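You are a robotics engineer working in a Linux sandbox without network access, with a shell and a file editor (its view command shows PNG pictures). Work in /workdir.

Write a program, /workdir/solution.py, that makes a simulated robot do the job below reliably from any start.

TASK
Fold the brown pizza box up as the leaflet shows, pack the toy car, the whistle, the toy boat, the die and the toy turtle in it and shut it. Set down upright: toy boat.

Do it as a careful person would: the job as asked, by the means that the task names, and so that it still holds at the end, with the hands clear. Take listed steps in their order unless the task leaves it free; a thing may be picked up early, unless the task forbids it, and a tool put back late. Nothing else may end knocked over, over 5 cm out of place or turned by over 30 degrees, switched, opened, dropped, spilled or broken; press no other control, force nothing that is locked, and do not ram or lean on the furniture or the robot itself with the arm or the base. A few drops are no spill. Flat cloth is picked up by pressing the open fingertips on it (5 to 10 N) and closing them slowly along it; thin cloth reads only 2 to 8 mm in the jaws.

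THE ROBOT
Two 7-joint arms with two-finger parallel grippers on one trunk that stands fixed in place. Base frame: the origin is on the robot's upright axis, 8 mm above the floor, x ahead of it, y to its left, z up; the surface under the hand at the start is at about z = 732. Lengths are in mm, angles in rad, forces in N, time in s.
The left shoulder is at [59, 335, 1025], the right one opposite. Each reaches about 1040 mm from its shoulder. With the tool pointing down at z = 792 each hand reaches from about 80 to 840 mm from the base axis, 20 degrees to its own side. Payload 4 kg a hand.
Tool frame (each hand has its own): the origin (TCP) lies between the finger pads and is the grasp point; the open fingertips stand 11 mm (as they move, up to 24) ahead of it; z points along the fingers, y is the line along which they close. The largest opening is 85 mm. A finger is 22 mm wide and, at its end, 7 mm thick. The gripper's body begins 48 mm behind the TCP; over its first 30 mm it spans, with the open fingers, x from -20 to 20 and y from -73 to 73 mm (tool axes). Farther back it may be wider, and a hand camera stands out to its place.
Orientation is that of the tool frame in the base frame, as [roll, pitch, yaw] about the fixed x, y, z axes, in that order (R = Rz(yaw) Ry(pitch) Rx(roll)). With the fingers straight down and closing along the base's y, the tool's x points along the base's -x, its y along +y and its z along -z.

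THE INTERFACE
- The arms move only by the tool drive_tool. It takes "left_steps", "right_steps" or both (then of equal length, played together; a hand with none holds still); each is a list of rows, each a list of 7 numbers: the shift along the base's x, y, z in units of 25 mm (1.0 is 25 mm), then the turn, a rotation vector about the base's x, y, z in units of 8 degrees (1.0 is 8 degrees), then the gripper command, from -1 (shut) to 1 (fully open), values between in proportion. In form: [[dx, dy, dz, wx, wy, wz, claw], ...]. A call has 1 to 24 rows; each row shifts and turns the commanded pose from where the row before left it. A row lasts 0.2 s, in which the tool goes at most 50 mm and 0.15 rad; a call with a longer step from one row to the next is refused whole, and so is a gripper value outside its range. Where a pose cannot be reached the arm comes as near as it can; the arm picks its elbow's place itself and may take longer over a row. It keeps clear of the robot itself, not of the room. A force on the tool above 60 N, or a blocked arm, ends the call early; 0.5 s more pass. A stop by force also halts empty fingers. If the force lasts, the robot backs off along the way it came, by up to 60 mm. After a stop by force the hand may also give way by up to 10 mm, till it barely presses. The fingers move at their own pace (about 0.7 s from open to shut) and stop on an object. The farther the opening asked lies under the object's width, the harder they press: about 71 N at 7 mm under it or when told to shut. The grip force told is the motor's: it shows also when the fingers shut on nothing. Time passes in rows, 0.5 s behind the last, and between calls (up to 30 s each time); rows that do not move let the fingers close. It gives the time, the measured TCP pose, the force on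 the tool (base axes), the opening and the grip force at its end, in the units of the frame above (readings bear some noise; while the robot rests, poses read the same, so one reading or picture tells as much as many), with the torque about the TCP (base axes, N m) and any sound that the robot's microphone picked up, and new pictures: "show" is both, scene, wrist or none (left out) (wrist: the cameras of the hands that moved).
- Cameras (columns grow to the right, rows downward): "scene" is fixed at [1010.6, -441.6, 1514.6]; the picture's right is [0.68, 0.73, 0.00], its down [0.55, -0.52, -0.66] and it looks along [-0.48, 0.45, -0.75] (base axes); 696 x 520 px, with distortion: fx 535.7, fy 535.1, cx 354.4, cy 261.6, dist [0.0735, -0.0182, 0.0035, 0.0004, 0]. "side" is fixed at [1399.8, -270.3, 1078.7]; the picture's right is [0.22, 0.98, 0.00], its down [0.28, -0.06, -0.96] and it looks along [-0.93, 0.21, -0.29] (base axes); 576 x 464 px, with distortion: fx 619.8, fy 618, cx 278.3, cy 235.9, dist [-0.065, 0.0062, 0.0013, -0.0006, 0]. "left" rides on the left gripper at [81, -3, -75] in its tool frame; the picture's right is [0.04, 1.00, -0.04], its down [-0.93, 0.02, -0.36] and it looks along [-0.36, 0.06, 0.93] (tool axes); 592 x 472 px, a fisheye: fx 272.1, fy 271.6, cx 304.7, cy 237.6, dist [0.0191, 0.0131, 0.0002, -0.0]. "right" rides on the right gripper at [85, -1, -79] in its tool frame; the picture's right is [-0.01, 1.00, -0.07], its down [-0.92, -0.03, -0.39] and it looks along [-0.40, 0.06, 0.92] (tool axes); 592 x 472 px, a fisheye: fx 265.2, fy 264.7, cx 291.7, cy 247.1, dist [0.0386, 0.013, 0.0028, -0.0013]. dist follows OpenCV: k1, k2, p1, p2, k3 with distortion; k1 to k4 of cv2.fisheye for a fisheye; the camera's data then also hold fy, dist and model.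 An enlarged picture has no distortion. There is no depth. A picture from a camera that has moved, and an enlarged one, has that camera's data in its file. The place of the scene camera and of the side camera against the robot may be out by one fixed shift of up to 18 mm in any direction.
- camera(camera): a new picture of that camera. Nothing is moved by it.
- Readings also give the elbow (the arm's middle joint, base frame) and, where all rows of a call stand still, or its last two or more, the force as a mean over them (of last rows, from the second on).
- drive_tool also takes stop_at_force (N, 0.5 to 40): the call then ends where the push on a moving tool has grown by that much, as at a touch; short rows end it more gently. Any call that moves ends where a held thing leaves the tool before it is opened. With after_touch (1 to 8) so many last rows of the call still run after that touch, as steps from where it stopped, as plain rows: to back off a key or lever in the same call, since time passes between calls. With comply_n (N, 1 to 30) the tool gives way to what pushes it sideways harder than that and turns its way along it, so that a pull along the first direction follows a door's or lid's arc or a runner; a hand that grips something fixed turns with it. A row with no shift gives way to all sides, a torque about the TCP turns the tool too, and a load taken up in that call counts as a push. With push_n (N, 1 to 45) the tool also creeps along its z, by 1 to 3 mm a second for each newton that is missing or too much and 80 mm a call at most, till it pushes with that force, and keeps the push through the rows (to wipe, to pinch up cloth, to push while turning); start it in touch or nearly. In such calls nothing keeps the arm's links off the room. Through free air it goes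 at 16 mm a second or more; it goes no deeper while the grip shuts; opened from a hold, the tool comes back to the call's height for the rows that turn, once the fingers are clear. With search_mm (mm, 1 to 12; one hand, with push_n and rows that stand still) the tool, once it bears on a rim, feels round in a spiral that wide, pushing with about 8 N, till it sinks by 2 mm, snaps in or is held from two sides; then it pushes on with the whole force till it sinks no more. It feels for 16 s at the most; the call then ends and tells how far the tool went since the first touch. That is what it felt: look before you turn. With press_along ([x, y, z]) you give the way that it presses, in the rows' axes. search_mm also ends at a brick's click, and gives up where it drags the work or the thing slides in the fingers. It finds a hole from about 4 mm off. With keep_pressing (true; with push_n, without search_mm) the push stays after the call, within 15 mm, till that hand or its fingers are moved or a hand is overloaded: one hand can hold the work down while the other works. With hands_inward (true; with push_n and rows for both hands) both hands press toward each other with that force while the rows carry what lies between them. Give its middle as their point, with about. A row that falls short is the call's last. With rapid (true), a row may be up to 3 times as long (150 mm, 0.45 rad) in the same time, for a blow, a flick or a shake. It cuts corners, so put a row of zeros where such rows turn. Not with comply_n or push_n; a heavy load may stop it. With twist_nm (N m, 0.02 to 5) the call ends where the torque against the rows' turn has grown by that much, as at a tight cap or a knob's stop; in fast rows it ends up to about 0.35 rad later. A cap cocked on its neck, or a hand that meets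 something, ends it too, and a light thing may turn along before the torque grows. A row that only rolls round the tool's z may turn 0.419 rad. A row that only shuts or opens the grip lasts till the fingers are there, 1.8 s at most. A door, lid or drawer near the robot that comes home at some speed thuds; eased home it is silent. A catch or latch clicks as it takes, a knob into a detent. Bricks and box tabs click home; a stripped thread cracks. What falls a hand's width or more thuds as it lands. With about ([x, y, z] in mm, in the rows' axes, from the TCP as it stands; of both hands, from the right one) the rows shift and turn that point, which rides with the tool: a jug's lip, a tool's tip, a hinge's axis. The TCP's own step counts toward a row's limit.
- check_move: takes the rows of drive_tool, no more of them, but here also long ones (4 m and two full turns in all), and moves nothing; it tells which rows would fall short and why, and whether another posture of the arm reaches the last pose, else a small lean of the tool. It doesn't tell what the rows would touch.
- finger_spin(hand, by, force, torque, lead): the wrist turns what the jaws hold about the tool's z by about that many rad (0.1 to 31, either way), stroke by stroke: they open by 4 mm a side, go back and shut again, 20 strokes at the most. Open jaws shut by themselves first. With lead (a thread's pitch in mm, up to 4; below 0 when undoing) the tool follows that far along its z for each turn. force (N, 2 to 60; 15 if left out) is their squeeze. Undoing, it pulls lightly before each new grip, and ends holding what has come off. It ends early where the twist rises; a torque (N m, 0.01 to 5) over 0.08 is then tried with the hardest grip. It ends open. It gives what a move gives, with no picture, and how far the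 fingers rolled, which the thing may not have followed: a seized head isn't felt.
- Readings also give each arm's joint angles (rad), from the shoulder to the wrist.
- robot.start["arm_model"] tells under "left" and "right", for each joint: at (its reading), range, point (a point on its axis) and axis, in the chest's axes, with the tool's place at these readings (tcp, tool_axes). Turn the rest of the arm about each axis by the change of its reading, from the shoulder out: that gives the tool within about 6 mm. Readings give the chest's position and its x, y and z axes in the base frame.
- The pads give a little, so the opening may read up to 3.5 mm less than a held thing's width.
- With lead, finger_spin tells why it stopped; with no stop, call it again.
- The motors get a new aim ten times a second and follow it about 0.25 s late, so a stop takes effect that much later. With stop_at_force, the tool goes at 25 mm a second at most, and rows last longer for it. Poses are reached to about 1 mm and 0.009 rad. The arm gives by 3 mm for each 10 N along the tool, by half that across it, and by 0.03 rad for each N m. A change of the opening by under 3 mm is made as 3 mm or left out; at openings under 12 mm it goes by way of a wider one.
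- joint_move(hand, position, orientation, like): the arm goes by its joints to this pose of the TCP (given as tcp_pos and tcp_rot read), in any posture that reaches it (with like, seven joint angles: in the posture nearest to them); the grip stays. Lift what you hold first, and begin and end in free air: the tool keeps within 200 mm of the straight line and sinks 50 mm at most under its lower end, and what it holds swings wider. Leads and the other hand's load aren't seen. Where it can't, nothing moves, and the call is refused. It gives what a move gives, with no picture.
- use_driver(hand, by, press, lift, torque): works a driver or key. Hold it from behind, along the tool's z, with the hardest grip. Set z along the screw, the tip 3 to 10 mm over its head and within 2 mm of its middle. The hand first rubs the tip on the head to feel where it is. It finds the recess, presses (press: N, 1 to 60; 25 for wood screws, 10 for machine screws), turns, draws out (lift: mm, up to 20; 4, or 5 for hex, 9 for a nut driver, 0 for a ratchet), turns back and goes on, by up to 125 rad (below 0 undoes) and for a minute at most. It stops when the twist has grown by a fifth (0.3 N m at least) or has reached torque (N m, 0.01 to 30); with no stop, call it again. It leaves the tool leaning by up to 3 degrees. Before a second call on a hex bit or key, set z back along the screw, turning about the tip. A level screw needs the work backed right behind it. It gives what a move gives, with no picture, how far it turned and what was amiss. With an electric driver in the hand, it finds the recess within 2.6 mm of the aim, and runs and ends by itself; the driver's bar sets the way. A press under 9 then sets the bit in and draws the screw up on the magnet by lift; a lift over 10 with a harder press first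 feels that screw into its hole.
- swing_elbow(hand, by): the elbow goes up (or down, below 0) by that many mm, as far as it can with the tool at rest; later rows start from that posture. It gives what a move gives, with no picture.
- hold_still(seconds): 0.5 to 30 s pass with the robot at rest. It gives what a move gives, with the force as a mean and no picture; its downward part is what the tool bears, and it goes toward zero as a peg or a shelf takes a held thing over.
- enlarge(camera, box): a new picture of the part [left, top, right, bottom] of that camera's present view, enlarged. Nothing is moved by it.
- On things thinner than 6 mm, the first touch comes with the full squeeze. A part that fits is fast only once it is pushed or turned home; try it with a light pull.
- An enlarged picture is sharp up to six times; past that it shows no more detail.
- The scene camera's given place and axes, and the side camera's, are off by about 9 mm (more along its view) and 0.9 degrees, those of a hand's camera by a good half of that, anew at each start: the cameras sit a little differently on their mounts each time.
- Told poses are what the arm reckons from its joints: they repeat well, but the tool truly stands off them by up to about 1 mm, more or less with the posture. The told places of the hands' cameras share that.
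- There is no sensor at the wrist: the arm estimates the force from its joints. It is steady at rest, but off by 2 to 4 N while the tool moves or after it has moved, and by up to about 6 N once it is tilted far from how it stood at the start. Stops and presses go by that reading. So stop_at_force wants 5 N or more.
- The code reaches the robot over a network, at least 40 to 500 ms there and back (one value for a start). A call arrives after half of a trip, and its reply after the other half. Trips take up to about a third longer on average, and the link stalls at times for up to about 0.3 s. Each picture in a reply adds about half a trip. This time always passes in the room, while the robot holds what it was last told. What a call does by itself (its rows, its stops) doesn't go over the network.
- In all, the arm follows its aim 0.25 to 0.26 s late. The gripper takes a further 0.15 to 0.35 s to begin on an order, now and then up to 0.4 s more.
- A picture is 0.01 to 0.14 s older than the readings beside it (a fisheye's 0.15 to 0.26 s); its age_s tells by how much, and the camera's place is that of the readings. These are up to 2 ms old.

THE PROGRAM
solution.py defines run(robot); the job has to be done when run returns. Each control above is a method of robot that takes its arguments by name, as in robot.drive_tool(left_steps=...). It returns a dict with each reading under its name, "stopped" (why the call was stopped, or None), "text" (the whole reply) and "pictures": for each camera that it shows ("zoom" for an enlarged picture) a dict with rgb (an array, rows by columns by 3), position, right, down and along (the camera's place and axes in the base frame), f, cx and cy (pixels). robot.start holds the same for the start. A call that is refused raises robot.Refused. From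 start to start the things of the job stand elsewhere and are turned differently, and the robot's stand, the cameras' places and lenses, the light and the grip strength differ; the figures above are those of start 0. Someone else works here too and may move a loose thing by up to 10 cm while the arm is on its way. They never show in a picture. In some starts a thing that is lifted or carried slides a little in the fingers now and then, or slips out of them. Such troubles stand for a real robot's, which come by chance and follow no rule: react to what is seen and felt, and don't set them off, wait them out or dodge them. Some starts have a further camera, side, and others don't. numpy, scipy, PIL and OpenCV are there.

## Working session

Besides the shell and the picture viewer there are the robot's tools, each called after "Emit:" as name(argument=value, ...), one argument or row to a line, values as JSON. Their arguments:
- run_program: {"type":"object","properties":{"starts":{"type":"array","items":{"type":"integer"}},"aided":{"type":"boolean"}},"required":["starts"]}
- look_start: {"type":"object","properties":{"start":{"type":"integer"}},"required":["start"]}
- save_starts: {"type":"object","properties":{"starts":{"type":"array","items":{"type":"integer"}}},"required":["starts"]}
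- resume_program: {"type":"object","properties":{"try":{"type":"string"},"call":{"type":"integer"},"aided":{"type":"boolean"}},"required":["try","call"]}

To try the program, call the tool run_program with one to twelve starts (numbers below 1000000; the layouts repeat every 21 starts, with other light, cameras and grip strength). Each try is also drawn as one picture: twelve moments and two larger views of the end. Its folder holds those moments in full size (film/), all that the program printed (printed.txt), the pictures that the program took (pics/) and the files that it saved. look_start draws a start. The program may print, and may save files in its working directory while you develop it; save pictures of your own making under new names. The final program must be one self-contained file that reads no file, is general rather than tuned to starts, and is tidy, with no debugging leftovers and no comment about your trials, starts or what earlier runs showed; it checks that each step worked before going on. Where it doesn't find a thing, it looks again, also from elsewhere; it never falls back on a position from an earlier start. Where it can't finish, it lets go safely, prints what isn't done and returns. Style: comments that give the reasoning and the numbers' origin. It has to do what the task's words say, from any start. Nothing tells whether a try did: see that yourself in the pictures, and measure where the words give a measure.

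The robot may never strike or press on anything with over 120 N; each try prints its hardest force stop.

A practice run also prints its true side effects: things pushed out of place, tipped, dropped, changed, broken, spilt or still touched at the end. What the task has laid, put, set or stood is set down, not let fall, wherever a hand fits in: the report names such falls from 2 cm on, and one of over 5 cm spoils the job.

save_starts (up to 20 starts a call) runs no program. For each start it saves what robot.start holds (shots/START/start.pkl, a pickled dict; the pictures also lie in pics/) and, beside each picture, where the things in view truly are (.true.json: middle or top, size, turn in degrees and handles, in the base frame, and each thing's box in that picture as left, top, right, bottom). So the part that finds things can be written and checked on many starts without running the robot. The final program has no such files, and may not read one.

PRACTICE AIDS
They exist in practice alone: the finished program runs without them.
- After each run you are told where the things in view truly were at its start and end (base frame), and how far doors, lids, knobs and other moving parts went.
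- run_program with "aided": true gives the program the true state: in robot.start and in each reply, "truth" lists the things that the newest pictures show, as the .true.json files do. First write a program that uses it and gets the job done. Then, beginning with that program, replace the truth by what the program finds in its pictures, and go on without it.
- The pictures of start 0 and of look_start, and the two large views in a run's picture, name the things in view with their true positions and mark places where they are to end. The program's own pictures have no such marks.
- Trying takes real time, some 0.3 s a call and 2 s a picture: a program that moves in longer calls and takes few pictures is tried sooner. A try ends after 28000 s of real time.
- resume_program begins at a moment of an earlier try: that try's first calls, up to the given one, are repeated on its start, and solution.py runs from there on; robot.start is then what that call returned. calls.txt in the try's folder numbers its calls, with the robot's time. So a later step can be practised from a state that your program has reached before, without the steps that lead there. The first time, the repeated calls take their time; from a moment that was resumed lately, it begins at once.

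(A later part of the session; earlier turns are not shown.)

```bash
cd /workdir && cat dev/src/c_arms.py
```

```text
# ---------------------------------------------------------------------------------------
# The arms. A pose is (point between the fingertips, tool axes, opening).

DOWN = np.diag([-1.0, 1, -1])   # the tool's axes with the fingers straight down

# Balls that cover gripper, camera and wrist (tool x, y, z, radius), and balls that cover
# the arm (weights of shoulder, elbow and wrist, radius).
HAND_BALLS = vec((0, 40, -55, 32), (0, -40, -55, 32), (0, 0, -95, 46), (0, 0, -145, 48),
                 (0, 0, -195, 48), (0, 0, -250, 55), (-50, 0, -135, 36), (85, 0, -85, 28),
                 (55, 25, -150, 28), (55, -25, -150, 28))
ARM_BALLS = vec((0, 0, 1, 62), (0, .2, .8, 52), (0, .4, .6, 48), (0, .6, .4, 50),
                (0, .8, .2, 55), (.25, .75, 0, 60), (.5, .5, 0, 55), (0, 1, 0, 72))
RADII = np.r_[HAND_BALLS[:, 3], ARM_BALLS[:, 3]]
WRIST = 309   # from the TCP back to the middle of the wrist

# A route's margin is its least gap in mm, or its least way to a joint's limit in 0.01 rad.
# The arm model is good to about 6 mm; more than 20 is not worth searching for.
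LEAST_MARGIN, GOOD_MARGIN = 4, 20


def tip_ahead(opening):
    """How far the fingertips stand ahead of the TCP: they swing on links 57 mm long."""
    return np.sqrt(57.15 ** 2 - (opening / 2 - 5.3) ** 2) - 32.8


def upright(camera):
    """Tool axes with the fingers down and the camera on the given side."""
    return np.stack([camera, np.cross(camera, Z), -Z], axis=1)


def leaned(axes, way, degrees):
    """These tool axes with the hand's body leaned over that way."""
    return turn(np.cross(Z, way), degrees) @ axes


def coming_from(back, camera):
    """Tool axes with the hand's body that way from the tips, and the camera near that side."""
    x = unit(camera - back * (camera @ back))
    return np.stack([x, np.cross(x, back), -back], axis=1)


def tilt_and_yaw(axes):
    normal = np.cross(axes[:, 2], Z)
    sine = np.linalg.norm(normal)
    tilt = normal / max(sine, 1e-9) * np.arctan2(sine, -axes[2, 2])
    level = Rotation.from_rotvec(-tilt).as_matrix() @ axes @ DOWN
    return tilt, heading(level[:, 0])


def shifted(pose, shift):
    return pose[0] + shift, pose[1], pose[2]


def opened(pose, opening):
    return pose[0], pose[1], opening


def rows_along(start, way, step=40, turn_step=0.14, long_way=False):
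    """Cut a way into rows of (TCP, axes, opening). Tilt and yaw are blended apart, so a hand
    that turns round never leans more than at either end."""
    rows = []
    for (tip0, axes0, gap0), (tip1, axes1, gap1) in zip([start] + way, way):
        (tilt0, yaw0), (tilt1, yaw1) = tilt_and_yaw(axes0), tilt_and_yaw(axes1)
        spin = wrapped(yaw1 - yaw0)
        if long_way and abs(spin) > 1:
            spin -= 360 * np.sign(spin)
        angle = (1.05 * np.hypot(np.linalg.norm(tilt1 - tilt0), np.radians(spin))
                 + 0.3 * np.linalg.norm(np.cross(tilt0, tilt1)))
        count = int(max(1, np.ceil(np.linalg.norm(tip1 - tip0) / step - 1e-6),
                        np.ceil(angle / turn_step)))
        for part in np.arange(1, count + 1) / count:
            axes = (Rotation.from_rotvec(tilt0 + (tilt1 - tilt0) * part).as_matrix()
                    @ turn(Z, yaw0 + spin * part) @ DOWN)
            gap = gap0 + (gap1 - gap0) * part
            rows.append((tip0 + (tip1 - tip0) * part - axes[:, 2] * tip_ahead(gap), axes, gap))
    return rows


def finger_points(opening):
    """Points along the gripper's edges, in the tool frame. The pads are 38 long, 22 wide and
    7.5 thick; behind them the links spread to the gripper's body."""
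    back = np.arange(0, 105, 8)
    wide = np.interp(back, (38, 48), (11, 19))
    outer = opening / 2 + np.interp(back, (32, 48, 72, 100), (7.5, 22, 48 - opening / 4, 63 - opening / 2.6))
    return np.vstack([np.stack([x * wide, y * across, tip_ahead(opening) - back], axis=1)
                      for x in (1, -1) for y in (1, -1)
                      for across in (outer, np.full(len(back), opening / 2))])


class Chain:
    """One arm's joints, to try a route out before the arm goes along it."""

    def __init__(self, model, chest, chest_axes):
        to_base = np.array(chest_axes)
        self.rest, self.limits = np.array(model['at']), np.array(model['range'])
        self.points = model['point'] @ to_base + chest
        self.spins = np.array([unit(axis) for axis in model['axis'] @ to_base])
        self.crosses = [np.cross(np.eye(3), spin) for spin in self.spins]
        self.tcp, self.tool = model['tcp'] @ to_base + chest, (model['tool_axes'] @ to_base).T
        self.shoulder = self.points[1]

    def forward(self, joints):
        """TCP, tool axes, and each joint's point and axis."""
        axes, shift = np.eye(3), np.zeros(3)
        points, spins = np.empty((7, 3)), np.empty((7, 3))
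        for i, (angle, cross) in enumerate(zip(joints - self.rest, self.crosses)):
            points[i], spins[i] = axes @ self.points[i] + shift, axes @ self.spins[i]
            axes = axes + axes @ (np.sin(angle) * cross + (1 - np.cos(angle)) * cross @ cross)
            shift = points[i] - axes @ self.points[i]
        return axes @ self.tcp + shift, axes @ self.tool, points, spins

    def step(self, joints, tcp, tool):
        """The joints after a row, and their margin. The robot moves them as little as it can."""
        for _ in range(3):
            at, axes, points, spins = self.forward(joints)
            jacobian = np.vstack([np.cross(spins, at - points).T / 1000, spins.T])
            miss = np.r_[(tcp - at) / 1000, Rotation.from_matrix(tool @ axes.T).as_rotvec()]
            joints = joints + jacobian.T @ np.linalg.solve(
                jacobian @ jacobian.T + 1e-4 * np.eye(6), miss)
            if np.linalg.norm(miss) < 0.01:
                break
        if np.linalg.norm(miss[:3]) > 0.02:
            return joints, -100
        return joints, 100 * min(min(joints - self.limits[:, 0]), min(self.limits[:, 1] - joints))

    def swing(self, joints, third):
        """Postures, 0.35 rad apart, that swing the elbow round with the tool at rest till the
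        third joint reads so much. None if a limit is in the way."""
        tcp, tool = self.forward(joints)[:2]
        postures = [joints]
        for _ in range(80):
            if abs(joints[2] - third) < 0.03:
                return postures[1:] + ([] if joints is postures[-1] else [joints])
            push = np.clip(2 * (third - joints[2]), -0.3, 0.3)
            joints, margin = self.step(joints + push * np.eye(7)[2], tcp, tool)
            if margin < 3:
                break
            if abs(joints - postures[-1]).max() > 0.35:
                postures.append(joints)
        return None

    def balls(self, joints):
        tcp, tool, points, _ = self.forward(joints)
        return np.vstack([tcp + HAND_BALLS[:, :3] @ tool.T, ARM_BALLS[:, :3] @ points[[1, 3, 5]]])


class Arms:
    """Moves the hands. Rows count from the commanded pose, which lies deeper than the measured
    one while a hand presses, so that pose is kept here."""

    def __init__(self, robot):
        self.robot, self.reading, self.clicks = robot, robot.start, 0
        self.chains = {hand: Chain(robot.start['arm_model'][hand], robot.start['chest position'],
                                   robot.start['chest axes']) for hand in HANDS}
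        self.told = {hand: (*self.measured(hand), min(85, self.opening(hand))) for hand in HANDS}
        self.leaflet, self.knocked = None, False
        self.left_needs = None   # a y that the right elbow is to stay right of, for the left arm's sake

    def take(self, reply):
        self.reading = reply
        self.clicks += sum(line.count('click') for line in reply['text'].split('\n')
                           if line.startswith('heard'))

    def measured(self, hand):
        return (vec(*self.reading[hand + '_tcp_pos']),
                Rotation.from_euler('xyz', self.reading[hand + '_tcp_rot']).as_matrix())

    def opening(self, hand):
        return self.reading[hand + '_opening']

    def joints(self, hand):
        return vec(*self.reading[hand + '_joint angles'])

    def force(self, hand):
        return vec(*self.reading[hand + '_contact_force'])

    def tip(self, hand):
        tcp, axes = self.measured(hand)
        return tcp + axes[:, 2] * tip_ahead(self.opening(hand))

    def pose(self, hand):
        tcp, axes, opening = self.told[hand]
        return tcp + axes[:, 2] * tip_ahead(opening), axes, opening

    def balls(self, hand):
        return self.chains[hand].balls(self.joints(hand))

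    def wait(self, seconds):
        self.take(self.robot.hold_still(seconds=seconds))

    def steps(self, hand, rows, carrying=False):
        """Rows as drive_tool wants them, none longer than it allows. A hand that carries is told
        to shut, whatever opening its poses have."""
        steps = []
        for tcp, axes, opening in rows:
            was_at, was_turned, _ = self.told[hand]
            shift, spin = tcp - was_at, Rotation.from_matrix(axes @ was_turned.T).as_rotvec()
            shift = shift / max(1, np.linalg.norm(shift) / 49.5)
            spin = spin / max(1, np.linalg.norm(spin) / 0.148)
            steps.append(np.r_[shift / 25, np.degrees(spin) / 8,
                               -1 if carrying else np.clip(opening / 42.5 - 1, -1, 1)].tolist())
            self.told[hand] = (was_at + shift, Rotation.from_rotvec(spin).as_matrix() @ was_turned,
                               opening)
        return steps

    def play(self, hand, rows, carrying=False, **feel):
        """Go through the rows. Returns whether a touch that was asked for ended them."""
        other, press = OTHER[hand], None
        while rows:
            steps = {hand + '_steps': self.steps(hand, rows[:24], carrying)}
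            if press:
                steps[other + '_steps'] = self.steps(other, [press] * len(rows[:24]))
            self.take(self.robot.drive_tool(**steps, **feel))
            why, text = self.reading['stopped'], self.reading['text']
            if 'out of reach' in text or 'leant' in text:
                why = 'it cannot get there'
            if not why:
                rows, press = rows[24:], None
                continue
            # Any stop takes both hands' commanded poses back to where they are.
            press = self.told[other]
            self.told = {h: (*self.measured(h), self.told[h][2]) for h in HANDS}
            if feel and 'force' in why:
                return True
            self.knocked |= 'left the tool' not in why
            if carrying or 'left the tool' not in why:
                raise Failed(f'the {hand} hand was stopped: {why}')
            # Card that was only pushed has left the fingers: go on, with the other's press.
            rows = rows[max(1, int(re.search(r'row (\d+)', text).group(1)) - 1):]
        return False

    def follow(self, hand, way, step=40, **how):
        return self.play(hand, rows_along(self.pose(hand), list(way), step), **how)

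    def shift(self, hand, shift, step=40, **how):
        return self.follow(hand, [shifted(self.pose(hand), shift)], step, **how)

    def grip(self, hand, opening):
        """Move the fingers with their tips staying level, and give the opening they get to."""
        self.follow(hand, [opened(self.pose(hand), opening)] * 2)
        return self.opening(hand)

    def change_posture(self, hand, joints):
        tcp, axes, _ = self.told[hand]
        self.take(self.robot.joint_move(hand=hand, position=tcp.tolist(), like=joints.tolist(),
                                        orientation=Rotation.from_matrix(axes).as_euler('xyz').tolist()))

    def unwind(self, hand):
        """Shoulder or wrist may have got bent backwards and turned half round, and would soon meet
        a limit. Undoing that hardly moves the hand for the shoulder, and swings it out and up for
        the wrist. Gives whether there was anything to undo."""
        joints = self.joints(hand)
        if abs(joints[0]) > 1.7:
            wound = vec(joints[2], 2 * joints[1], joints[2], 0, 0, 0, 0)
        elif abs(joints[4]) > 1.7 and joints[5] < 0:
            wound = vec(0, 0, 0, 0, np.pi * np.sign(joints[4]), 2 * joints[5], 0)
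        else:
            return False
        for part in np.linspace(1 / 9, 1, 9):
            self.told[hand] = *self.chains[hand].forward(joints - part * wound)[:2], self.told[hand][2]
            self.change_posture(hand, joints - part * wound)
        return True

    def hand_margin(self, hand, rows, things, carrying=False):
        """The part of the margin that needs no joints. Arm straight and arm folded, the wrist
        is 735 and 243 from the shoulder. Things on the table are known better than the arm's
        shape, so a gap to them counts 2.5 times. Likewise the fingers may go some 20 nearer to the
        leaflet's foot than to its top. A toy that is carried reaches 26 from the tips."""
        margin = GOOD_MARGIN
        for tcp, axes, opening in rows:
            reach = np.linalg.norm(tcp - WRIST * axes[:, 2] - self.chains[hand].shoulder)
            balls, radii = tcp + HAND_BALLS[:, :3] @ axes.T, HAND_BALLS[:, 3]
            fingers = tcp + finger_points(opening) @ axes.T
            margin = min(margin, 735 - reach, reach - 243, *(self.leaflet.distance(balls) - radii),
                         self.leaflet.distance(fingers).min() - (tcp[2] - self.leaflet.middles[0, 2]) / 12)
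            if things:
                margin = min(margin, 2.5 * things.distance(fingers).min(),
                             2.5 * (things.distance(balls) - radii)[2:].min())
            if carrying:
                margin = min(margin, 2.5 * (things.distance(tcp[None] + 24 * axes[:, 2])[0] - 26))
            if margin < LEAST_MARGIN:
                break
        return margin

    def fits(self, hand, poses, things):
        rows = [(tip - axes[:, 2] * tip_ahead(opening), axes, opening) for tip, axes, opening in poses]
        return self.hand_margin(hand, rows, None) > 15 and self.hand_margin(hand, rows, things) > 7

    def arm_margin(self, hand, joints, rows, floor):
        """The margin of the joints, to the other arm and to the leaflet. The elbow is kept above
        the shoulder, where there is no furniture. Gives up under the floor."""
        chain, others, margin = self.chains[hand], self.balls(OTHER[hand]), GOOD_MARGIN
        for tcp, axes, _ in rows:
            joints, to_limit = chain.step(joints, tcp, axes)
            balls = chain.balls(joints)
            apart = np.linalg.norm(balls[:, None] - others, axis=2) - RADII - RADII[:, None]
            margin = min(margin, to_limit, apart.min(), *(self.leaflet.distance(balls) - RADII),
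                         (balls[-1, 2] - chain.shoulder[2] - 25) / 4)
            if margin < floor:
                break
        # For what comes next, the elbow had better not end up hanging over towards the other
        # arm, nor the forearm twisted far round.
        inwards = unit(np.cross(Z, balls[len(HAND_BALLS)] - chain.shoulder)) * (1 if hand == 'right' else -1)
        hanging, twisted = ((balls[-1] - chain.shoulder) @ inwards - 50) / 40, 6 * (abs(joints[4]) - 1.6)
        if hand == 'right' and self.left_needs is not None:
            hanging = max(hanging, (balls[-1, 1] - self.left_needs) / 3)
        unhandy = max(0, hanging) + max(0, twisted)
        return min(margin, GOOD_MARGIN - min(unhandy, 13 + unhandy / 30))   # that alone rules no route out

    def travels(self, hand, goal, things, carrying):
        """For either way of turning, the best of a straight way to the goal and some that rise at
        their ends, as (rows, margin, cost). A toy is carried as low as can be."""
        ends = self.pose(hand), goal
        low = min(tip[2] for tip, _, _ in ends)
        for long_way in (False, True):
            found = []
            for rises in ((15, 15) if carrying else (), (50, 50), (110, 110), (180, 180), (150, 50), (50, 150)):
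                way = [shifted(end, Z * max(0, low + rise - end[0][2])) for end, rise in zip(ends, rises)]
                rows = rows_along(ends[0], way + [goal], long_way=long_way)
                margin = self.hand_margin(hand, rows, things, carrying)
                found.append((rows, margin, 2 * long_way + sum(rises) / 200))
                if margin >= GOOD_MARGIN:
                    break
            yield max(found, key=lambda travel: travel[1] - travel[2])

    def prepare(self, hand, routes, things, touching=True, carrying=False):
        """Choose among routes, each a list of legs, each a list of poses; go to the first pose of
        the best and return its legs. Earlier routes are preferred. The way there keeps clear of
        the things, and so does a route that is not meant to touch them."""
        chain, joints = self.chains[hand], self.joints(hand)
        swings = [[]] + list(filter(None, (chain.swing(joints, j) for j in (0, .4, -.4, .8, -.8))))
        best, best_score, rank = None, -np.inf, -1
        for legs in routes:
            first, *rest = itertools.chain(*legs)
            work = rows_along(first, [first] + rest, 60 if touching else 15, 0.25)
            work_margin = self.hand_margin(hand, work, None if touching else things)
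            if work_margin < LEAST_MARGIN:
                continue
            rank += 1
            dislike = 3 * np.sqrt(rank)
            if GOOD_MARGIN - dislike <= best_score:
                break
            if work_margin - dislike <= best_score:
                continue
            for (rows, travel_margin, cost), (k, swing) in itertools.product(
                    self.travels(hand, first, things, carrying), enumerate(swings)):
                cost += dislike + k / 3
                floor, margin = max(LEAST_MARGIN, best_score + cost), min(work_margin, travel_margin)
                if margin > floor:
                    margin = min(margin, self.arm_margin(hand, ([joints] + swing)[-1], rows + work, floor))
                if margin > floor:
                    best, best_score = (legs, rows, swing), margin - cost
        if not best:
            raise NoWay(f'the {hand} hand has no clear way')
        legs, rows, swing = best
        for posture in swing:
            self.change_posture(hand, posture)
        self.play(hand, rows, carrying)
        self.score = best_score, rank, len(rows), len(swing)  #DEV
        return legs
```

```bash
cd /workdir && sed -n 1,330p dev/src/e_job.py
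```

```text
# ---------------------------------------------------------------------------------------
# The job. A step writes its route as a function of what is free to choose (mostly how the
# hand leans), and the arm model picks from the choices.

FINGER = 11   # half a finger's width: its narrow faces lie so far from the tool's axis

# The creases' angles once the front wall is locked.
LOCKED = {'front': 90, 'rim': 83, 'inner': 97} | dict.fromkeys(
    itertools.product(('side', 'front ear', 'back ear'), (1, -1)), 89.5)


class Job:
    def __init__(self, robot):
        self.arms = Arms(robot)
        self.eyes = Eyes(robot, self.arms)
        self.holds = {}   # for a hand that holds something: how, and the pose in which it took hold
        self.place = None   # where the box stands for the work on its lid
        self.pressed_home, self.again = False, False
        # What a step is tried again after. The last two come of a picture with nothing to fit to.
        self.troubles = Failed, robot.Refused, cv2.error, np.linalg.LinAlgError

    @property
    def box(self):
        return self.eyes.box

    def own_side(self, hand):
        """The sign of the box's x on this hand's side, and the way out there."""
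        side = 1 if (self.box.x[1] > 0) == (hand == 'left') else -1
        return side, side * self.box.x

    def near(self):
        """The way along the box that leads towards the robot."""
        return -self.box.y * np.sign(self.box.y[0])

    def things(self, but=None):
        """What a hand keeps clear of. The table counts as 6 mm lower and the box's base not at
        all, since the fingers have to come near them."""
        table = self.box(0, 0, -56), np.eye(3), vec(2000, 2000, 50)
        toys = [toy.block() for name, toy in self.eyes.toys.items() if name != but]
        return Blocks([table] + self.box.blocks()[1:] + toys)

    def start(self, hand, route, *choices, crowded=False):
        """Go to the start of the best route among all combinations of the choices. Crowded means
        that the left arm will come over the box's middle while this one stays."""
        routes = itertools.starmap(route, itertools.product(*choices))
        self.arms.left_needs = self.box.origin[1] - 180 if crowded else None
        return self.arms.prepare(hand, routes, self.things())

    def approach(self, go, *how, **more):
        """Go to a box that no hand holds, and go anew if it has been moved meanwhile."""
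        for _ in range(4):
            was, legs = self.box, go(*how, **more)
            self.eyes.look()
            if was.shift_to(self.box) < 5:
                return legs
        raise Failed('the box does not stay where it is')

    def hover(self, hand, tip, cameras):
        """Wait at a place with the fingers shut and down, or leaned as far as the reach wants."""
        home = unit((self.arms.chains[hand].shoulder - tip) * (1, 1, 0))
        self.start(hand, lambda lean, camera: [[(tip, leaned(upright(camera), home, lean), 0)]],
                   (0, 12, 24, 36, 48), cameras)

    def stand_aside(self, hand):
        side, out = self.own_side(hand)
        self.hover(hand, self.box(side * 165, 0, 130) + 40 * self.near(), [out])

    def park(self, hand, farther=0):
        """Leave the table to the other hand. The left one waits above the leaflet's top."""
        if hand == 'left':
            tip, cameras = vec(400, self.box.origin[1] + 360 + farther, self.box.origin[2] + 320), [Y, X]
        else:
            tip, cameras = vec(450, self.box.origin[1] - 330, self.box.origin[2] + 250), [-Y, X]
        self.hover(hand, tip, cameras)
        if self.arms.unwind(hand):
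            self.hover(hand, tip, cameras)

    def draw_back(self, hand, opening=None):
        """Open the fingers if asked, then draw them straight back, or as straight as the reach allows."""
        if opening:
            self.arms.grip(hand, opening)
        tcp, axes, _ = self.arms.told[hand]
        wrist = tcp - (WRIST + 70) * axes[:, 2] - self.arms.chains[hand].shoulder
        self.arms.shift(hand, -70 * axes[:, 2] - unit(wrist) * max(0, np.linalg.norm(wrist) - 728), step=20)

    def let_go(self, hand):
        """End a hold. A press is undone the way it was made, or the pads drag the box along. What
        has been lifted is first set down, as level and as low as it was taken."""
        if hand not in self.holds:
            return
        (how, taken), (tip, axes, opening) = self.holds.pop(hand), self.arms.pose(hand)
        if 'press' in how:
            self.arms.follow(hand, [taken, shifted(taken, 5 * Z)], step=12)
            return self.draw_back(hand)
        if tip[2] > taken[0][2] + 3 and self.arms.opening(hand) > 1:
            level = turn(Z, tilt_and_yaw(axes)[1] - tilt_and_yaw(taken[1])[1]) @ taken[1]
            self.arms.follow(hand, [(vec(*tip[:2], taken[0][2]), level, opening)], 5, carrying=True, stop_at_force=12)
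        self.draw_back(hand, self.arms.opening(hand) + 12)

    def pinch(self, hand, thinnest, thickest, what, pose=None):
        """Shut the fingers and see that something of the right thickness is between them. The pose
        is where they are to end on a thick thing."""
        self.arms.follow(hand, [pose or opened(self.arms.pose(hand), 0)] * 2, carrying=True)
        if not thinnest < self.arms.opening(hand) < thickest:
            raise Failed(f'the {hand} hand did not get hold of {what}')

    def clear_hands(self):
        """Get both hands out of whatever they were at, the one that holds the box last. If an arm
        has met something, that may have been the leaflet."""
        arms = self.arms
        if not arms.leaflet:
            return
        for hand in sorted(HANDS, key=lambda either: either in self.holds):
            if hand in self.holds:
                self.let_go(hand)
            elif self.things().distance(arms.tip(hand)[None])[0] < 45:
                pinching = arms.opening(hand) > arms.pose(hand)[2] + 1
                self.draw_back(hand, min(85, arms.opening(hand) + 16) if pinching else None)
        for hand in sorted(HANDS, key=lambda either: -arms.tip(either)[2]):
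            try:
                self.park(hand)
            except NoWay:   # it stands too near something for any way to count as clear
                arms.shift(hand, 30 * Z + 60 * unit(arms.chains[hand].shoulder - arms.tip(hand)), stop_at_force=15)
                self.park(hand)
        if arms.knocked:
            self.eyes.check_leaflet()
            arms.knocked = False

    def repeat(self, done, step, *how):
        """Do a step till it is seen to be done. After a miss the hands get out of the way, which
        also gives a second look from elsewhere before the step is tried again."""
        for self.again in [False] + 5 * [True]:
            try:
                if self.again:
                    self.clear_hands()
                    if done():
                        return
                step(*how)
                if done():
                    return
                raise Failed('it did not come out right')
            except self.troubles as trouble:
                why = str(trouble)
                log('RETRY', step.__name__, how, why, trace(trouble))  #DEV
        raise Failed(why)

    def fold(self, name, usual, least, step, *how):
        """Repeat a step till a crease, left alone, rests at the least angle or more. After two
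        looks and a second go, the 5 degrees by which the measure may be off are let pass."""
        limits = itertools.chain([least, least], itertools.repeat(least - 5))

        def done():
            self.eyes.look({name: usual})
            return self.box.folds[name] >= next(limits)

        self.repeat(done, step, *how)

    # --- Finding the work ---------------------------------------------------------------

    def survey(self):
        """Find blank, leaflet and toys, and learn how the cameras sit on their mounts: a hand
        turned half round sees the blank off by as much the other way."""
        arms, eyes = self.arms, self.eyes
        if self.again and not arms.leaflet:
            arms.shift('right', vec(0, -60, 40))
        eyes.first_look()
        for hand in HANDS:
            arms.shift(hand, Z * max(0, self.box.origin[2] + 320 - arms.tip(hand)[2]))
        self.park('left')
        eyes.keep_view('scene')
        side, out = self.own_side('right')
        for way in (-1, 1):
            self.hover('right', self.box(-way * side * 55, 20, 190) + way * 40 * self.near(), [way * out])
            eyes.keep_view('right')
        eyes.calibrate()
        self.hover('right', self.box(0, 0, 26), [out])
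        if not arms.shift('right', -44 * Z, 4, stop_at_force=6):
            raise Failed('the table is not where the pictures show it')
        table = arms.tip('right')[2] - CARD
        self.draw_back('right')
        self.stand_aside('right')
        self.hover('left', self.box(-side * 50, 0, 190) + 50 * self.near(), [-out])
        eyes.keep_view('left')
        eyes.calibrate(table)

    def look_down(self, x=0):
        self.park('left')
        self.hover('right', self.box.origin + (x, 45, 230), [-Y, X])

    def missing(self, names):
        """Look for toys, if need be also from above the box and beyond its ends. Gives those that
        do not show."""
        missing = self.eyes.find_toys(names)
        for x in (0, 150, -150):
            if missing:
                self.look_down(x)
                missing = self.eyes.find_toys(missing)
        for name in missing:
            self.eyes.toys.pop(name, None)
        return missing

    def find_toy(self, name):
        if self.missing([name]):
            raise Failed(f'the {name} is not to be seen')

    def find_work(self):
        self.repeat(lambda: self.eyes.calibrated, self.survey)
        for name in TOYS:
            if name not in self.eyes.toys:
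                self.find_toy(name)

    # --- Sides and ears -----------------------------------------------------------------

    def press_base(self, hand, how):
        """Pin the base to the table with the shut fingers, leaning out of the other hand's way.

        The arm is a spring of about 1.7 N/mm, so the depth asked for sets the force: 31 N near
        the middle against the push on a side's edge, 16 N farther out for the ears. Pressed down,
        the arm also pushes away from the robot, by a quarter of that.
        """
        if self.holds.get(hand, [None])[0] == how:
            return
        for either in HANDS:
            self.let_go(either)
        self.stand_aside(OTHER[hand])
        x, depth = {'firm press': (15, 18), 'light press': (45, 8)}[how]

        def route(lean):
            box, (side, out) = self.box, self.own_side(hand)
            axes = leaned(leaned(upright(out), out, 25), self.near(), lean)
            return [[(box(side * x, 0, z), axes, 0) for z in (70, 12)],
                    [(box(side * x, 0, 6 - depth) - X * depth / 4, axes, 0)]]

        down, press = self.approach(self.start, hand, route, (0, 10, 20))
        self.arms.follow(hand, down[1:])
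        self.holds[hand] = how, shifted(down[1], -5 * Z)
        self.arms.follow(hand, [shifted(down[1], -5 * Z)] + press, step=6)
        if self.arms.force(hand)[2] < depth / 2:
            raise Failed(f'the {hand} hand does not bear on the base')
        was = self.box
        self.eyes.look()
        if was.shift_to(self.box) > 20:
            raise Failed('the box has moved')

    def hold_side(self, hand, y, then):
        """Take hold of a standing side, with the camera away from the front wall. The function
        then makes the box's further way from the pose of that hold; this way is returned."""
        for either in HANDS:
            self.let_go(either)
        self.stand_aside(OTHER[hand])

        def route(lean):
            box, (side, _) = self.box, self.own_side(hand)
            grip = box(side * HALF, y, 14), leaned(upright(box.y), box.y, lean), 36
            return [[shifted(grip, 56 * Z + 2 * side * box.x)], [grip], then(grip)]

        leans = (10, 18, 0, -8) if self.box.y[0] < 0 else (0, -8, -16)
        _, down, way = self.approach(self.start, hand, route, leans)
        self.arms.follow(hand, down, step=15)
        self.pinch(hand, 1, 6, 'the side')
        self.holds[hand] = 'side', down[0]
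        return way

    def carried(self, pose, origin, yaw, pitch=0, pivot=0):
        """The pose of a hand that holds the box, once it has taken the box to that place and
        raised the lid's end by the pitch, about the line y = pivot."""
        goal = Box(origin, yaw)
        tip, axes = goal(*self.box.local(pose[0])), goal.axes @ self.box.axes.T @ pose[1]
        tilt, middle = turn(goal.x, pitch), goal(0, pivot, 0)
        return middle + tilt @ (tip - middle), tilt @ axes, 0

    def places_beside(self, hand, box):
        """Where along a flat side the upright hand reaches, with no toy under its fingers and its
        camera clear of the leaflet."""
        side, _ = self.own_side(hand)
        toys = Blocks([self.eyes.leaflet] + [toy.block() for toy in self.eyes.toys.values()])
        places = []
        for y in (0, 20, -20, 40, -40):
            fingers = np.array([box(side * (SIDE_EDGE + x), y + along, 5)
                                for x in (5, 16, 27, 34) for along in (-28, -14, 0, 14, 28)])
            wrist, camera = box(side * (SIDE_EDGE + 5), y, 333), box(side * (SIDE_EDGE + 105), y, 105)
            if (toys.distance(fingers).min() > 5 and toys.distance(camera[None]) > 40
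                    and np.linalg.norm(wrist - self.arms.chains[hand].shoulder) < 715):
                places.append(y)
        return places

    def make_room(self):
        """Slide the blank by its right side, if a toy lies too close to the left one or the far
        ears are a long reach. It goes no farther right than where that side lay, and so stays on
        the table."""
        box = self.box
        toys = np.array([toy.foot for toy in self.eyes.toys.values()])
        room = np.minimum(32, Blocks(box.blocks()).distance(toys) - 1)

        # Where the wrists will be for the ears and the front wall, and how far they reach with ease.
        wrists = [('left', 110, 110, 345, 760), ('left', 110, -110, 345, 760), ('right', 110, 110, 345, 700),
                  ('right', 110, -110, 345, 700), ('right', 335, -85, 250, 715)]
        # Where the left camera will be for the ears; its middle is best 48 or more from the leaflet.
        cameras = [(self.own_side('left')[0] * 217, y, 108) for y in (105, -105)]

        def slid(move, part=1):
            return Box(box.origin + move * (part, part, 0), box.yaw + move[2] * part, box.folds)

        def cost(move):
            reaches = [np.linalg.norm(slid(move)(self.own_side(hand)[0] * x, y, z) - self.arms.chains[hand].shoulder)
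                       - easy for hand, x, y, z, easy in wrists]
            tight = 48 - self.arms.leaflet.distance(np.array([slid(move)(*camera) for camera in cameras]))
            return 3 * np.maximum(0, [*reaches, *tight]).sum() + np.linalg.norm(move * (1, 2, 2)) + 30 * move.any()

        moves = itertools.product(range(-100, 26, 25), (0, -12, -24, -36), range(-32, 33, 8))
        for move in sorted(map(np.array, moves), key=cost):
            way = [slid(move, part) for part in (0.2, 0.4, 0.6, 0.8, 1)]
            if all(self.places_beside('left', there) for there in way[-2:]) and all(
                    (Blocks(there.blocks()).distance(toys) > room).all() for there in way):
                break
        else:
            raise Failed('there is no room beside the left side')
        log('   plan room', move, 'score 20 cpu 0')  #DEV
        if move.any():
            slide = self.hold_side('right', 0, lambda grip: [self.carried(grip, at.origin, at.yaw) for at in way])
            self.arms.follow('right', slide, step=12, carrying=True)
            self.eyes.box = way[-1]
            self.let_go('right')

    def fold_side(self, hand, top):
        """Raise a flat side from the table and bend it over to the top angle.

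        No finger fits under card that lies flat. So the narrow faces of both open fingers are
        pressed on its cut edge, 15 mm deep (about 18 N) or on a second go 18, and one of them rises
        with the edge by friction. 7 mm up the other one takes over, with its tip well below the edge.
```

```bash
cd /workdir && cat dev/debug.py; cat dev/main.py
```

```text
# ======================= DEV ONLY =======================
import builtins, sys, pickle, traceback, time
np.set_printoptions(precision=1, suppress=True, linewidth=200)
def log(*a):
    with open('log.txt','a') as f: builtins.print(*a,file=f)
TRUE={'front wall':'front','wall top':'rim','inner wall':'inner','back wall':'back','lid':'lid','lid flap':'flap'}
for _w,_s in (('right',1),('left',-1)):
    for _n in ('side','front ear','back ear','lid wing'): TRUE[_w+' '+_n]=(_n.replace('lid ',''),_s)
def short(k): return k[:2] if isinstance(k,str) else ''.join(w[0] for w in k[0].split())+'+-'[k[1]<0]
def truth(r):
    t=r.get('truth') or []
    if isinstance(t,dict): t=t['things']
    return {x['name'].replace('brown pizza box ',''):x for x in t}
def angles(r):
    T=truth(r); b=T.get('brown pizza box')
    return (f"box{[round(v) for v in b['centre']]} {b['yaw']:.0f} t{b['tilt']} " if b else '')+' '.join(f"{short(k)}={T[n]['now']:.0f}" for n,k in TRUE.items() if n in T and abs(T[n]['now'])>0.6)
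def caller():
    f=sys._getframe(2)
    names=[]
    while f:
        if isinstance(f.f_locals.get('self'),Job) and f.f_code.co_name!='fold' and not f.f_code.co_name.startswith(('start','<','repeat','approach','done')): names.append(f.f_code.co_name)
        f=f.f_back
    return '<'.join(names[:2])
_take=Arms.take
def take(s,reply):
    _take(s,reply)
    extra=[l for l in reply['text'].split('\n') if l and not l.startswith(('left_','right_','chest','clock','left joints','right joints','truth','stops so far','hardest press'))]
    if extra: log('   !',' | '.join(extra)[:260])
Arms.take=take
_play=Arms.play
def play(s,hand,rows,*a,**k):
    try: return _play(s,hand,rows,*a,**k)
    finally:
        B=JOB.eyes.box
        if B is not None: log(f"  [{s.robot.n}] {caller()}",hand[0],B.local(s.tip(hand)),'err',(s.tip(hand)-s.pose(hand)[0])@B.axes,'F',s.force(hand)@B.axes,'oF',(s.force(OTHER[hand])@B.axes).round(),'g',s.opening(hand),s.joints(hand) if s.robot.fake else angles(s.reading))
        if any(n in caller() for n in SNAP): zoom(JOB.eyes)
Arms.play=play
_prepare=Arms.prepare
def parts(s,hand,q,rows,things):
    ch=s.chains[hand]; oth=s.balls(OTHER[hand]); W={}
    def put(n,v,i):
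        if v<W.get(n,(20,))[0]: W[n]=(round(v),i)
    for i,(p,R,g) in enumerate(rows):
        if q is None:
            re_=np.linalg.norm(p-WRIST*R[:,2]-ch.shoulder); b=p+HAND_BALLS[:,:3]@R.T
            put('far',735-re_,i); put('near',re_-243,i); d=s.leaflet.distance(b)-HAND_BALLS[:,3]; put('leaf%d'%d.argmin(),d.min(),i)
            if things: put('fing',2.5*things.distance(p+finger_points(g)@R.T).min(),i); d=things.distance(b)-HAND_BALLS[:,3]; d[:2]=99; put('ball%d'%d.argmin(),2.5*d.min(),i)
        else:
            q,m=ch.step(q,p,R); b=ch.balls(q); j=np.minimum(q-ch.limits[:,0],ch.limits[:,1]-q).argmin()+1; put('j%d'%j,m,i)
            if m<-30: break
            d=np.linalg.norm(b[:,None]-oth,axis=2)-RADII-RADII[:,None]; put('oth%d/%d'%np.unravel_index(d.argmin(),d.shape),d.min(),i)
            d=s.leaflet.distance(b)-RADII; put('leaf%d'%d.argmin(),d.min(),i); put('elb',(b[-1,2]-1050)/4,i)
    return min([v[0] for v in W.values()]+[20]),' '.join(f'{n}={v[0]}@{v[1]}' for n,v in sorted(W.items(),key=lambda x:x[1])[:3])+f' /{len(rows)}'
def why(s,hand,routes,things,touching=True,carrying=False):
    ch=s.chains[hand]; q=s.joints(hand); sw=[[]]+list(filter(None,(ch.swing(q,j) for j in (0,.4,-.4,.8,-.8)))); out=[]
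    for i,legs in enumerate(routes):
        first,*rest=itertools.chain(*legs); work=rows_along(first,[first]+rest,60 if touching else 15,.25); m,t=parts(s,hand,None,work,None if touching else things)
        if m<-20: out.append((m,f'why {i} work {t}')); continue
        best=(-999,'')
        for rows,_,_ in s.travels(hand,first,things,carrying):
            m2,t2=parts(s,hand,None,rows,things); m3,t3=max(parts(s,hand,([q]+w)[-1],rows+work,None) for w in sw)
            out.append((min(m,m2,m3)-(100 if 'j7=-' in t3 else 0)+m3/1000,f'why {i} work {t} travel {t2} arm {t3}'))
    for m,t in sorted(out,reverse=True)[:2]: log('      ',t)
def prepare(s,hand,routes,*a,**k):
    t=time.process_time(); routes,copy=itertools.tee(routes)
    try: r=_prepare(s,hand,routes,*a,**k)
    except Failed as e:
        log('   plan FAILED',caller(),hand,e)
        if 'clear way' in str(e): why(s,hand,list(copy),*a,**k)
        raise
    log('   plan',caller(),hand,'score %.0f rank %d rows %d swing %d'%s.score,'cpu %.1f'%(time.process_time()-t)); return r
Arms.prepare=prepare
class Counted:
    def __init__(s,r): s.r=r; s.n=0; s.start=r.start; s.Refused=r.Refused; s.fake=type(r).__name__=='Fake'
    def __getattr__(s,name):
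        f=getattr(s.r,name)
        def g(**k): s.n+=1; return f(**k)
        return g
def zoom(E): return E.close_up(E.box(0,60,30),290)
def trace(e): return ' > '.join(f'{f.name}:{f.lineno}' for f in traceback.extract_tb(e.__traceback__) if f.name not in('prepare','start','play','repeat'))
SEED=0; FIRST=0; SEEN={}; PICS={}
_picture=Eyes.picture
def picture(s,camera,reply=None):
    reply=reply or s.robot.camera(camera=camera); SEEN.update(truth(reply)); p=dict(*reply['pictures'].values()); p['png']=cv2.imencode('.png',p.pop('rgb'))[1]; PICS[camera]=p
    return _picture(s,camera,reply)
Eyes.picture=picture
def watched(name,tag,report):
    f=getattr(Eyes,name)
    def g(s,*a):
        SEEN.clear(); PICS.clear(); before=s.box and dict(origin=s.box.origin.copy(),yaw=s.box.yaw,folds=dict(s.box.folds),toys={n:(t.foot,t.yaw,t.roll) for n,t in s.toys.items()},mounts=dict(s.mounts),foot=s.leaflet_foot); r='FAILED'; t=time.process_time()
        try: r=f(s,*a); return r
        finally:
            if PICS: pickle.dump(dict(tag=tag,args=[list(x) if x is TOYS else x for x in a],pics=PICS,truth=SEEN,reading={k:v for k,v in s.arms.reading.items() if k not in('pictures','truth')},**(before or {})),open(f'look{s.robot.n:03d}.pkl','wb'))
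            log(tag.upper(),s.robot.n,'%.0fs'%s.arms.reading['clock'],'cpu%.0f'%(time.process_time()-t),report(s,r,*a) if s.box else '', r if isinstance(r,str) else '')
            if s.calibrated: save_state()
    setattr(Eyes,name,g)
def box_report(s,r,expect=()):
    B=s.box; o=f"{B.origin} {wrapped(B.yaw):.1f} ag{np.round(np.array(getattr(s,'scores',0))*100)}"; b=SEEN.get('brown pizza box'); T={k:SEEN[n]['now'] for n,k in TRUE.items() if n in SEEN}
    if b: o+=f" err{(B.origin-b['centre'])[:2]} {wrapped(B.yaw-b['yaw']):.1f}"
    if isinstance(expect,(dict,tuple)): o+=''.join(f" {short(k)}={B.folds[k]:.0f}"+(f"/{T[k]:.0f}" if k in T else '') for k in PANELS if k in expect or k=='back' and B.folds[k])
    return o
def toy_report(s,r,names=TOYS):
    o=''
    for n in names:
        if n in s.toys:
            t=s.toys[n]; o+=f" {n[-4:]}{t.foot[:2].round()} {t.yaw:.0f}"+(f" r{t.roll}" if t.roll else ""); m=90 if n=='die' else 180
            if n in SEEN: o+=f" err{(t.foot-SEEN[n]['centre'])[:2].round()} {(t.yaw-SEEN[n]['yaw']+m/2)%m-m/2:.0f} t{SEEN[n]['tilt']}"
    return o+(f' s{s.scores:.2f}' if np.ndim(s.scores)==0 else '')+(f' MISSING {r}' if r else '')
for _n,_t,_r in (('first_look','first',box_report),('keep_view','view',box_report),('calibrate','cal',lambda s,r,*a:box_report(s,r,0)+toy_report(s,0)),('look','look',box_report),('find_toys','toys',toy_report)): watched(_n,_t,_r)
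class TrueEyes(Eyes):
    """for the kinematic stand-in only"""
    def first_look(s):
        globals()['funnel_on_top']=lambda *a:True
        T=truth(s.robot.start); b=T['brown pizza box']; s.box=Box([*b['centre'][:2],b['foot_top_z'][0]],b['yaw'])
        key=min(LAYOUTS,key=lambda k:np.hypot(k[0]-b['centre'][0],k[1]-b['centre'][1])); L=dict(LAYOUTS[key]); L.update(T)
        l=L['box leaflet']; s.leaflet_foot=vec(*l['centre'][:2],s.box.origin[2])-98.5*turn(Z,l['yaw'])[:,1]; s.leaflet=leaflet_block(s.leaflet_foot,l['yaw'])
        for n in TOYS: s.toys[n]=Toy(n,vec(*L[n]['centre'][:2],s.box.origin[2]),L[n]['yaw'])
        s.arms.leaflet=Blocks([s.leaflet])
        if SEED:
            g=np.random.default_rng(SEED)
            if SEED>=1000:
                dy=np.clip(s.box.origin[1]+g.uniform(-40,40),-185,40)-s.box.origin[1]
                s.box=Box(vec(np.clip(s.box.origin[0]+g.uniform(-40,40),490,650),s.box.origin[1]+dy,s.box.origin[2]),np.sign(s.box.yaw)*np.clip(abs(s.box.yaw)+g.uniform(-20,20),55,137))
                s.leaflet_foot=s.leaflet_foot+dy*Y; s.leaflet=leaflet_block(s.leaflet_foot,l['yaw']); s.arms.leaflet=Blocks([s.leaflet])
                for t in s.toys.values(): t.foot=t.foot+dy*Y
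                log('BOX',s.box.origin,s.box.yaw,s.leaflet_foot)
            B=Blocks(s.box.blocks()+[s.leaflet])
            for n in TOYS:
                for _ in range(200):
                    f=s.toys[n].foot+g.uniform(0,100)*towards(X,Y,g.uniform(0,360))
                    if B.distance(f[None])[0]>30 and 290<f[0]<940 and f[1]<s.leaflet_foot[1]-10 and min(np.linalg.norm(f-t.foot) for m,t in s.toys.items() if m!=n)>55: s.toys[n]=Toy(n,f,g.uniform(0,360),90*(n=='toy boat' and 500<=SEED<1000)); break
            log('TOYS',{n:(t.foot[:2],round(t.yaw)) for n,t in s.toys.items()})
    def keep_view(s,hand): pass
    def check_leaflet(s): pass
    def calibrate(s,table=None): s.calibrated=bool(table)
    def look(s,expect={}): s.box.folds.update(expect)
    def find_toys(s,names): return [n for n in names if n not in s.toys or s.box.folds["lid"]]
    def pictures(s,*a): pass
def save_state():
    E=JOB.eyes; d={k:v for k,v in vars(E).items() if k not in('robot','arms','box','toys','views','last','overview')}; W=E.overview['scene']
    pickle.dump(dict(eyes=d,scene=({k:v for k,v in W.data.items() if k!='rgb'},W.robot.shape),box=(E.box.origin,E.box.yaw,E.box.folds),toys={n:(t.foot,t.yaw,t.roll) for n,t in E.toys.items()},told=JOB.arms.told,model=MODEL,holds=JOB.holds,place=JOB.place and JOB.place.origin,clicks=JOB.arms.clicks),open(f'state{JOB.arms.robot.n:03d}.pkl','wb'))
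SNAP=()
_init=Job.__init__
def init(s,robot):
    global JOB; JOB=s; _init(s,robot)
Job.__init__=init
def resumed(robot):
    st=pickle.loads(STATE); robot.start['arm_model']=st['model']; robot.n=STATE_N
    global MODEL; MODEL=st['model']
    J=Job(robot); vars(J.eyes).update(st['eyes']); J.eyes.box=Box(*st['box']); J.eyes.toys={n:Toy(n,*v) for n,v in st['toys'].items()}
    J.eyes.overview['scene']=Picture('scene',dict(st['scene'][0],rgb=np.zeros((*st['scene'][1],3),np.uint8)),J.arms,J.eyes.mounts); J.holds=st['holds']; J.arms.clicks=st['clicks']
    if st['place'] is not None: J.place=Box(st['place'],90)
    J.arms.told=st['told']; J.arms.leaflet=Blocks([J.eyes.leaflet]); return J
main=_run=run
def go_on(J,first):
    global FIRST,Job; FIRST=first; cls=Job; cls.__new__=lambda *a:J; cls.__init__=lambda *a:None; _run(J.arms.robot)
def run(robot):
    global MODEL; MODEL=robot.start.get('arm_model'); robot=Counted(robot)
    try: main(robot)
    except Failed as e:
        if robot.fake: raise
        log('STUCK',e,' > '.join(f'{f.name}:{f.lineno}' for f in traceback.extract_tb(e.__traceback__))); zoom(JOB.eyes)
def stepwise():
    _f=Arms.follow
    def follow(s,hand,way,step=40,**how):
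        r=False
        for p in way: r=_f(s,hand,[p],step,**how)
        return r
    Arms.follow=follow
```

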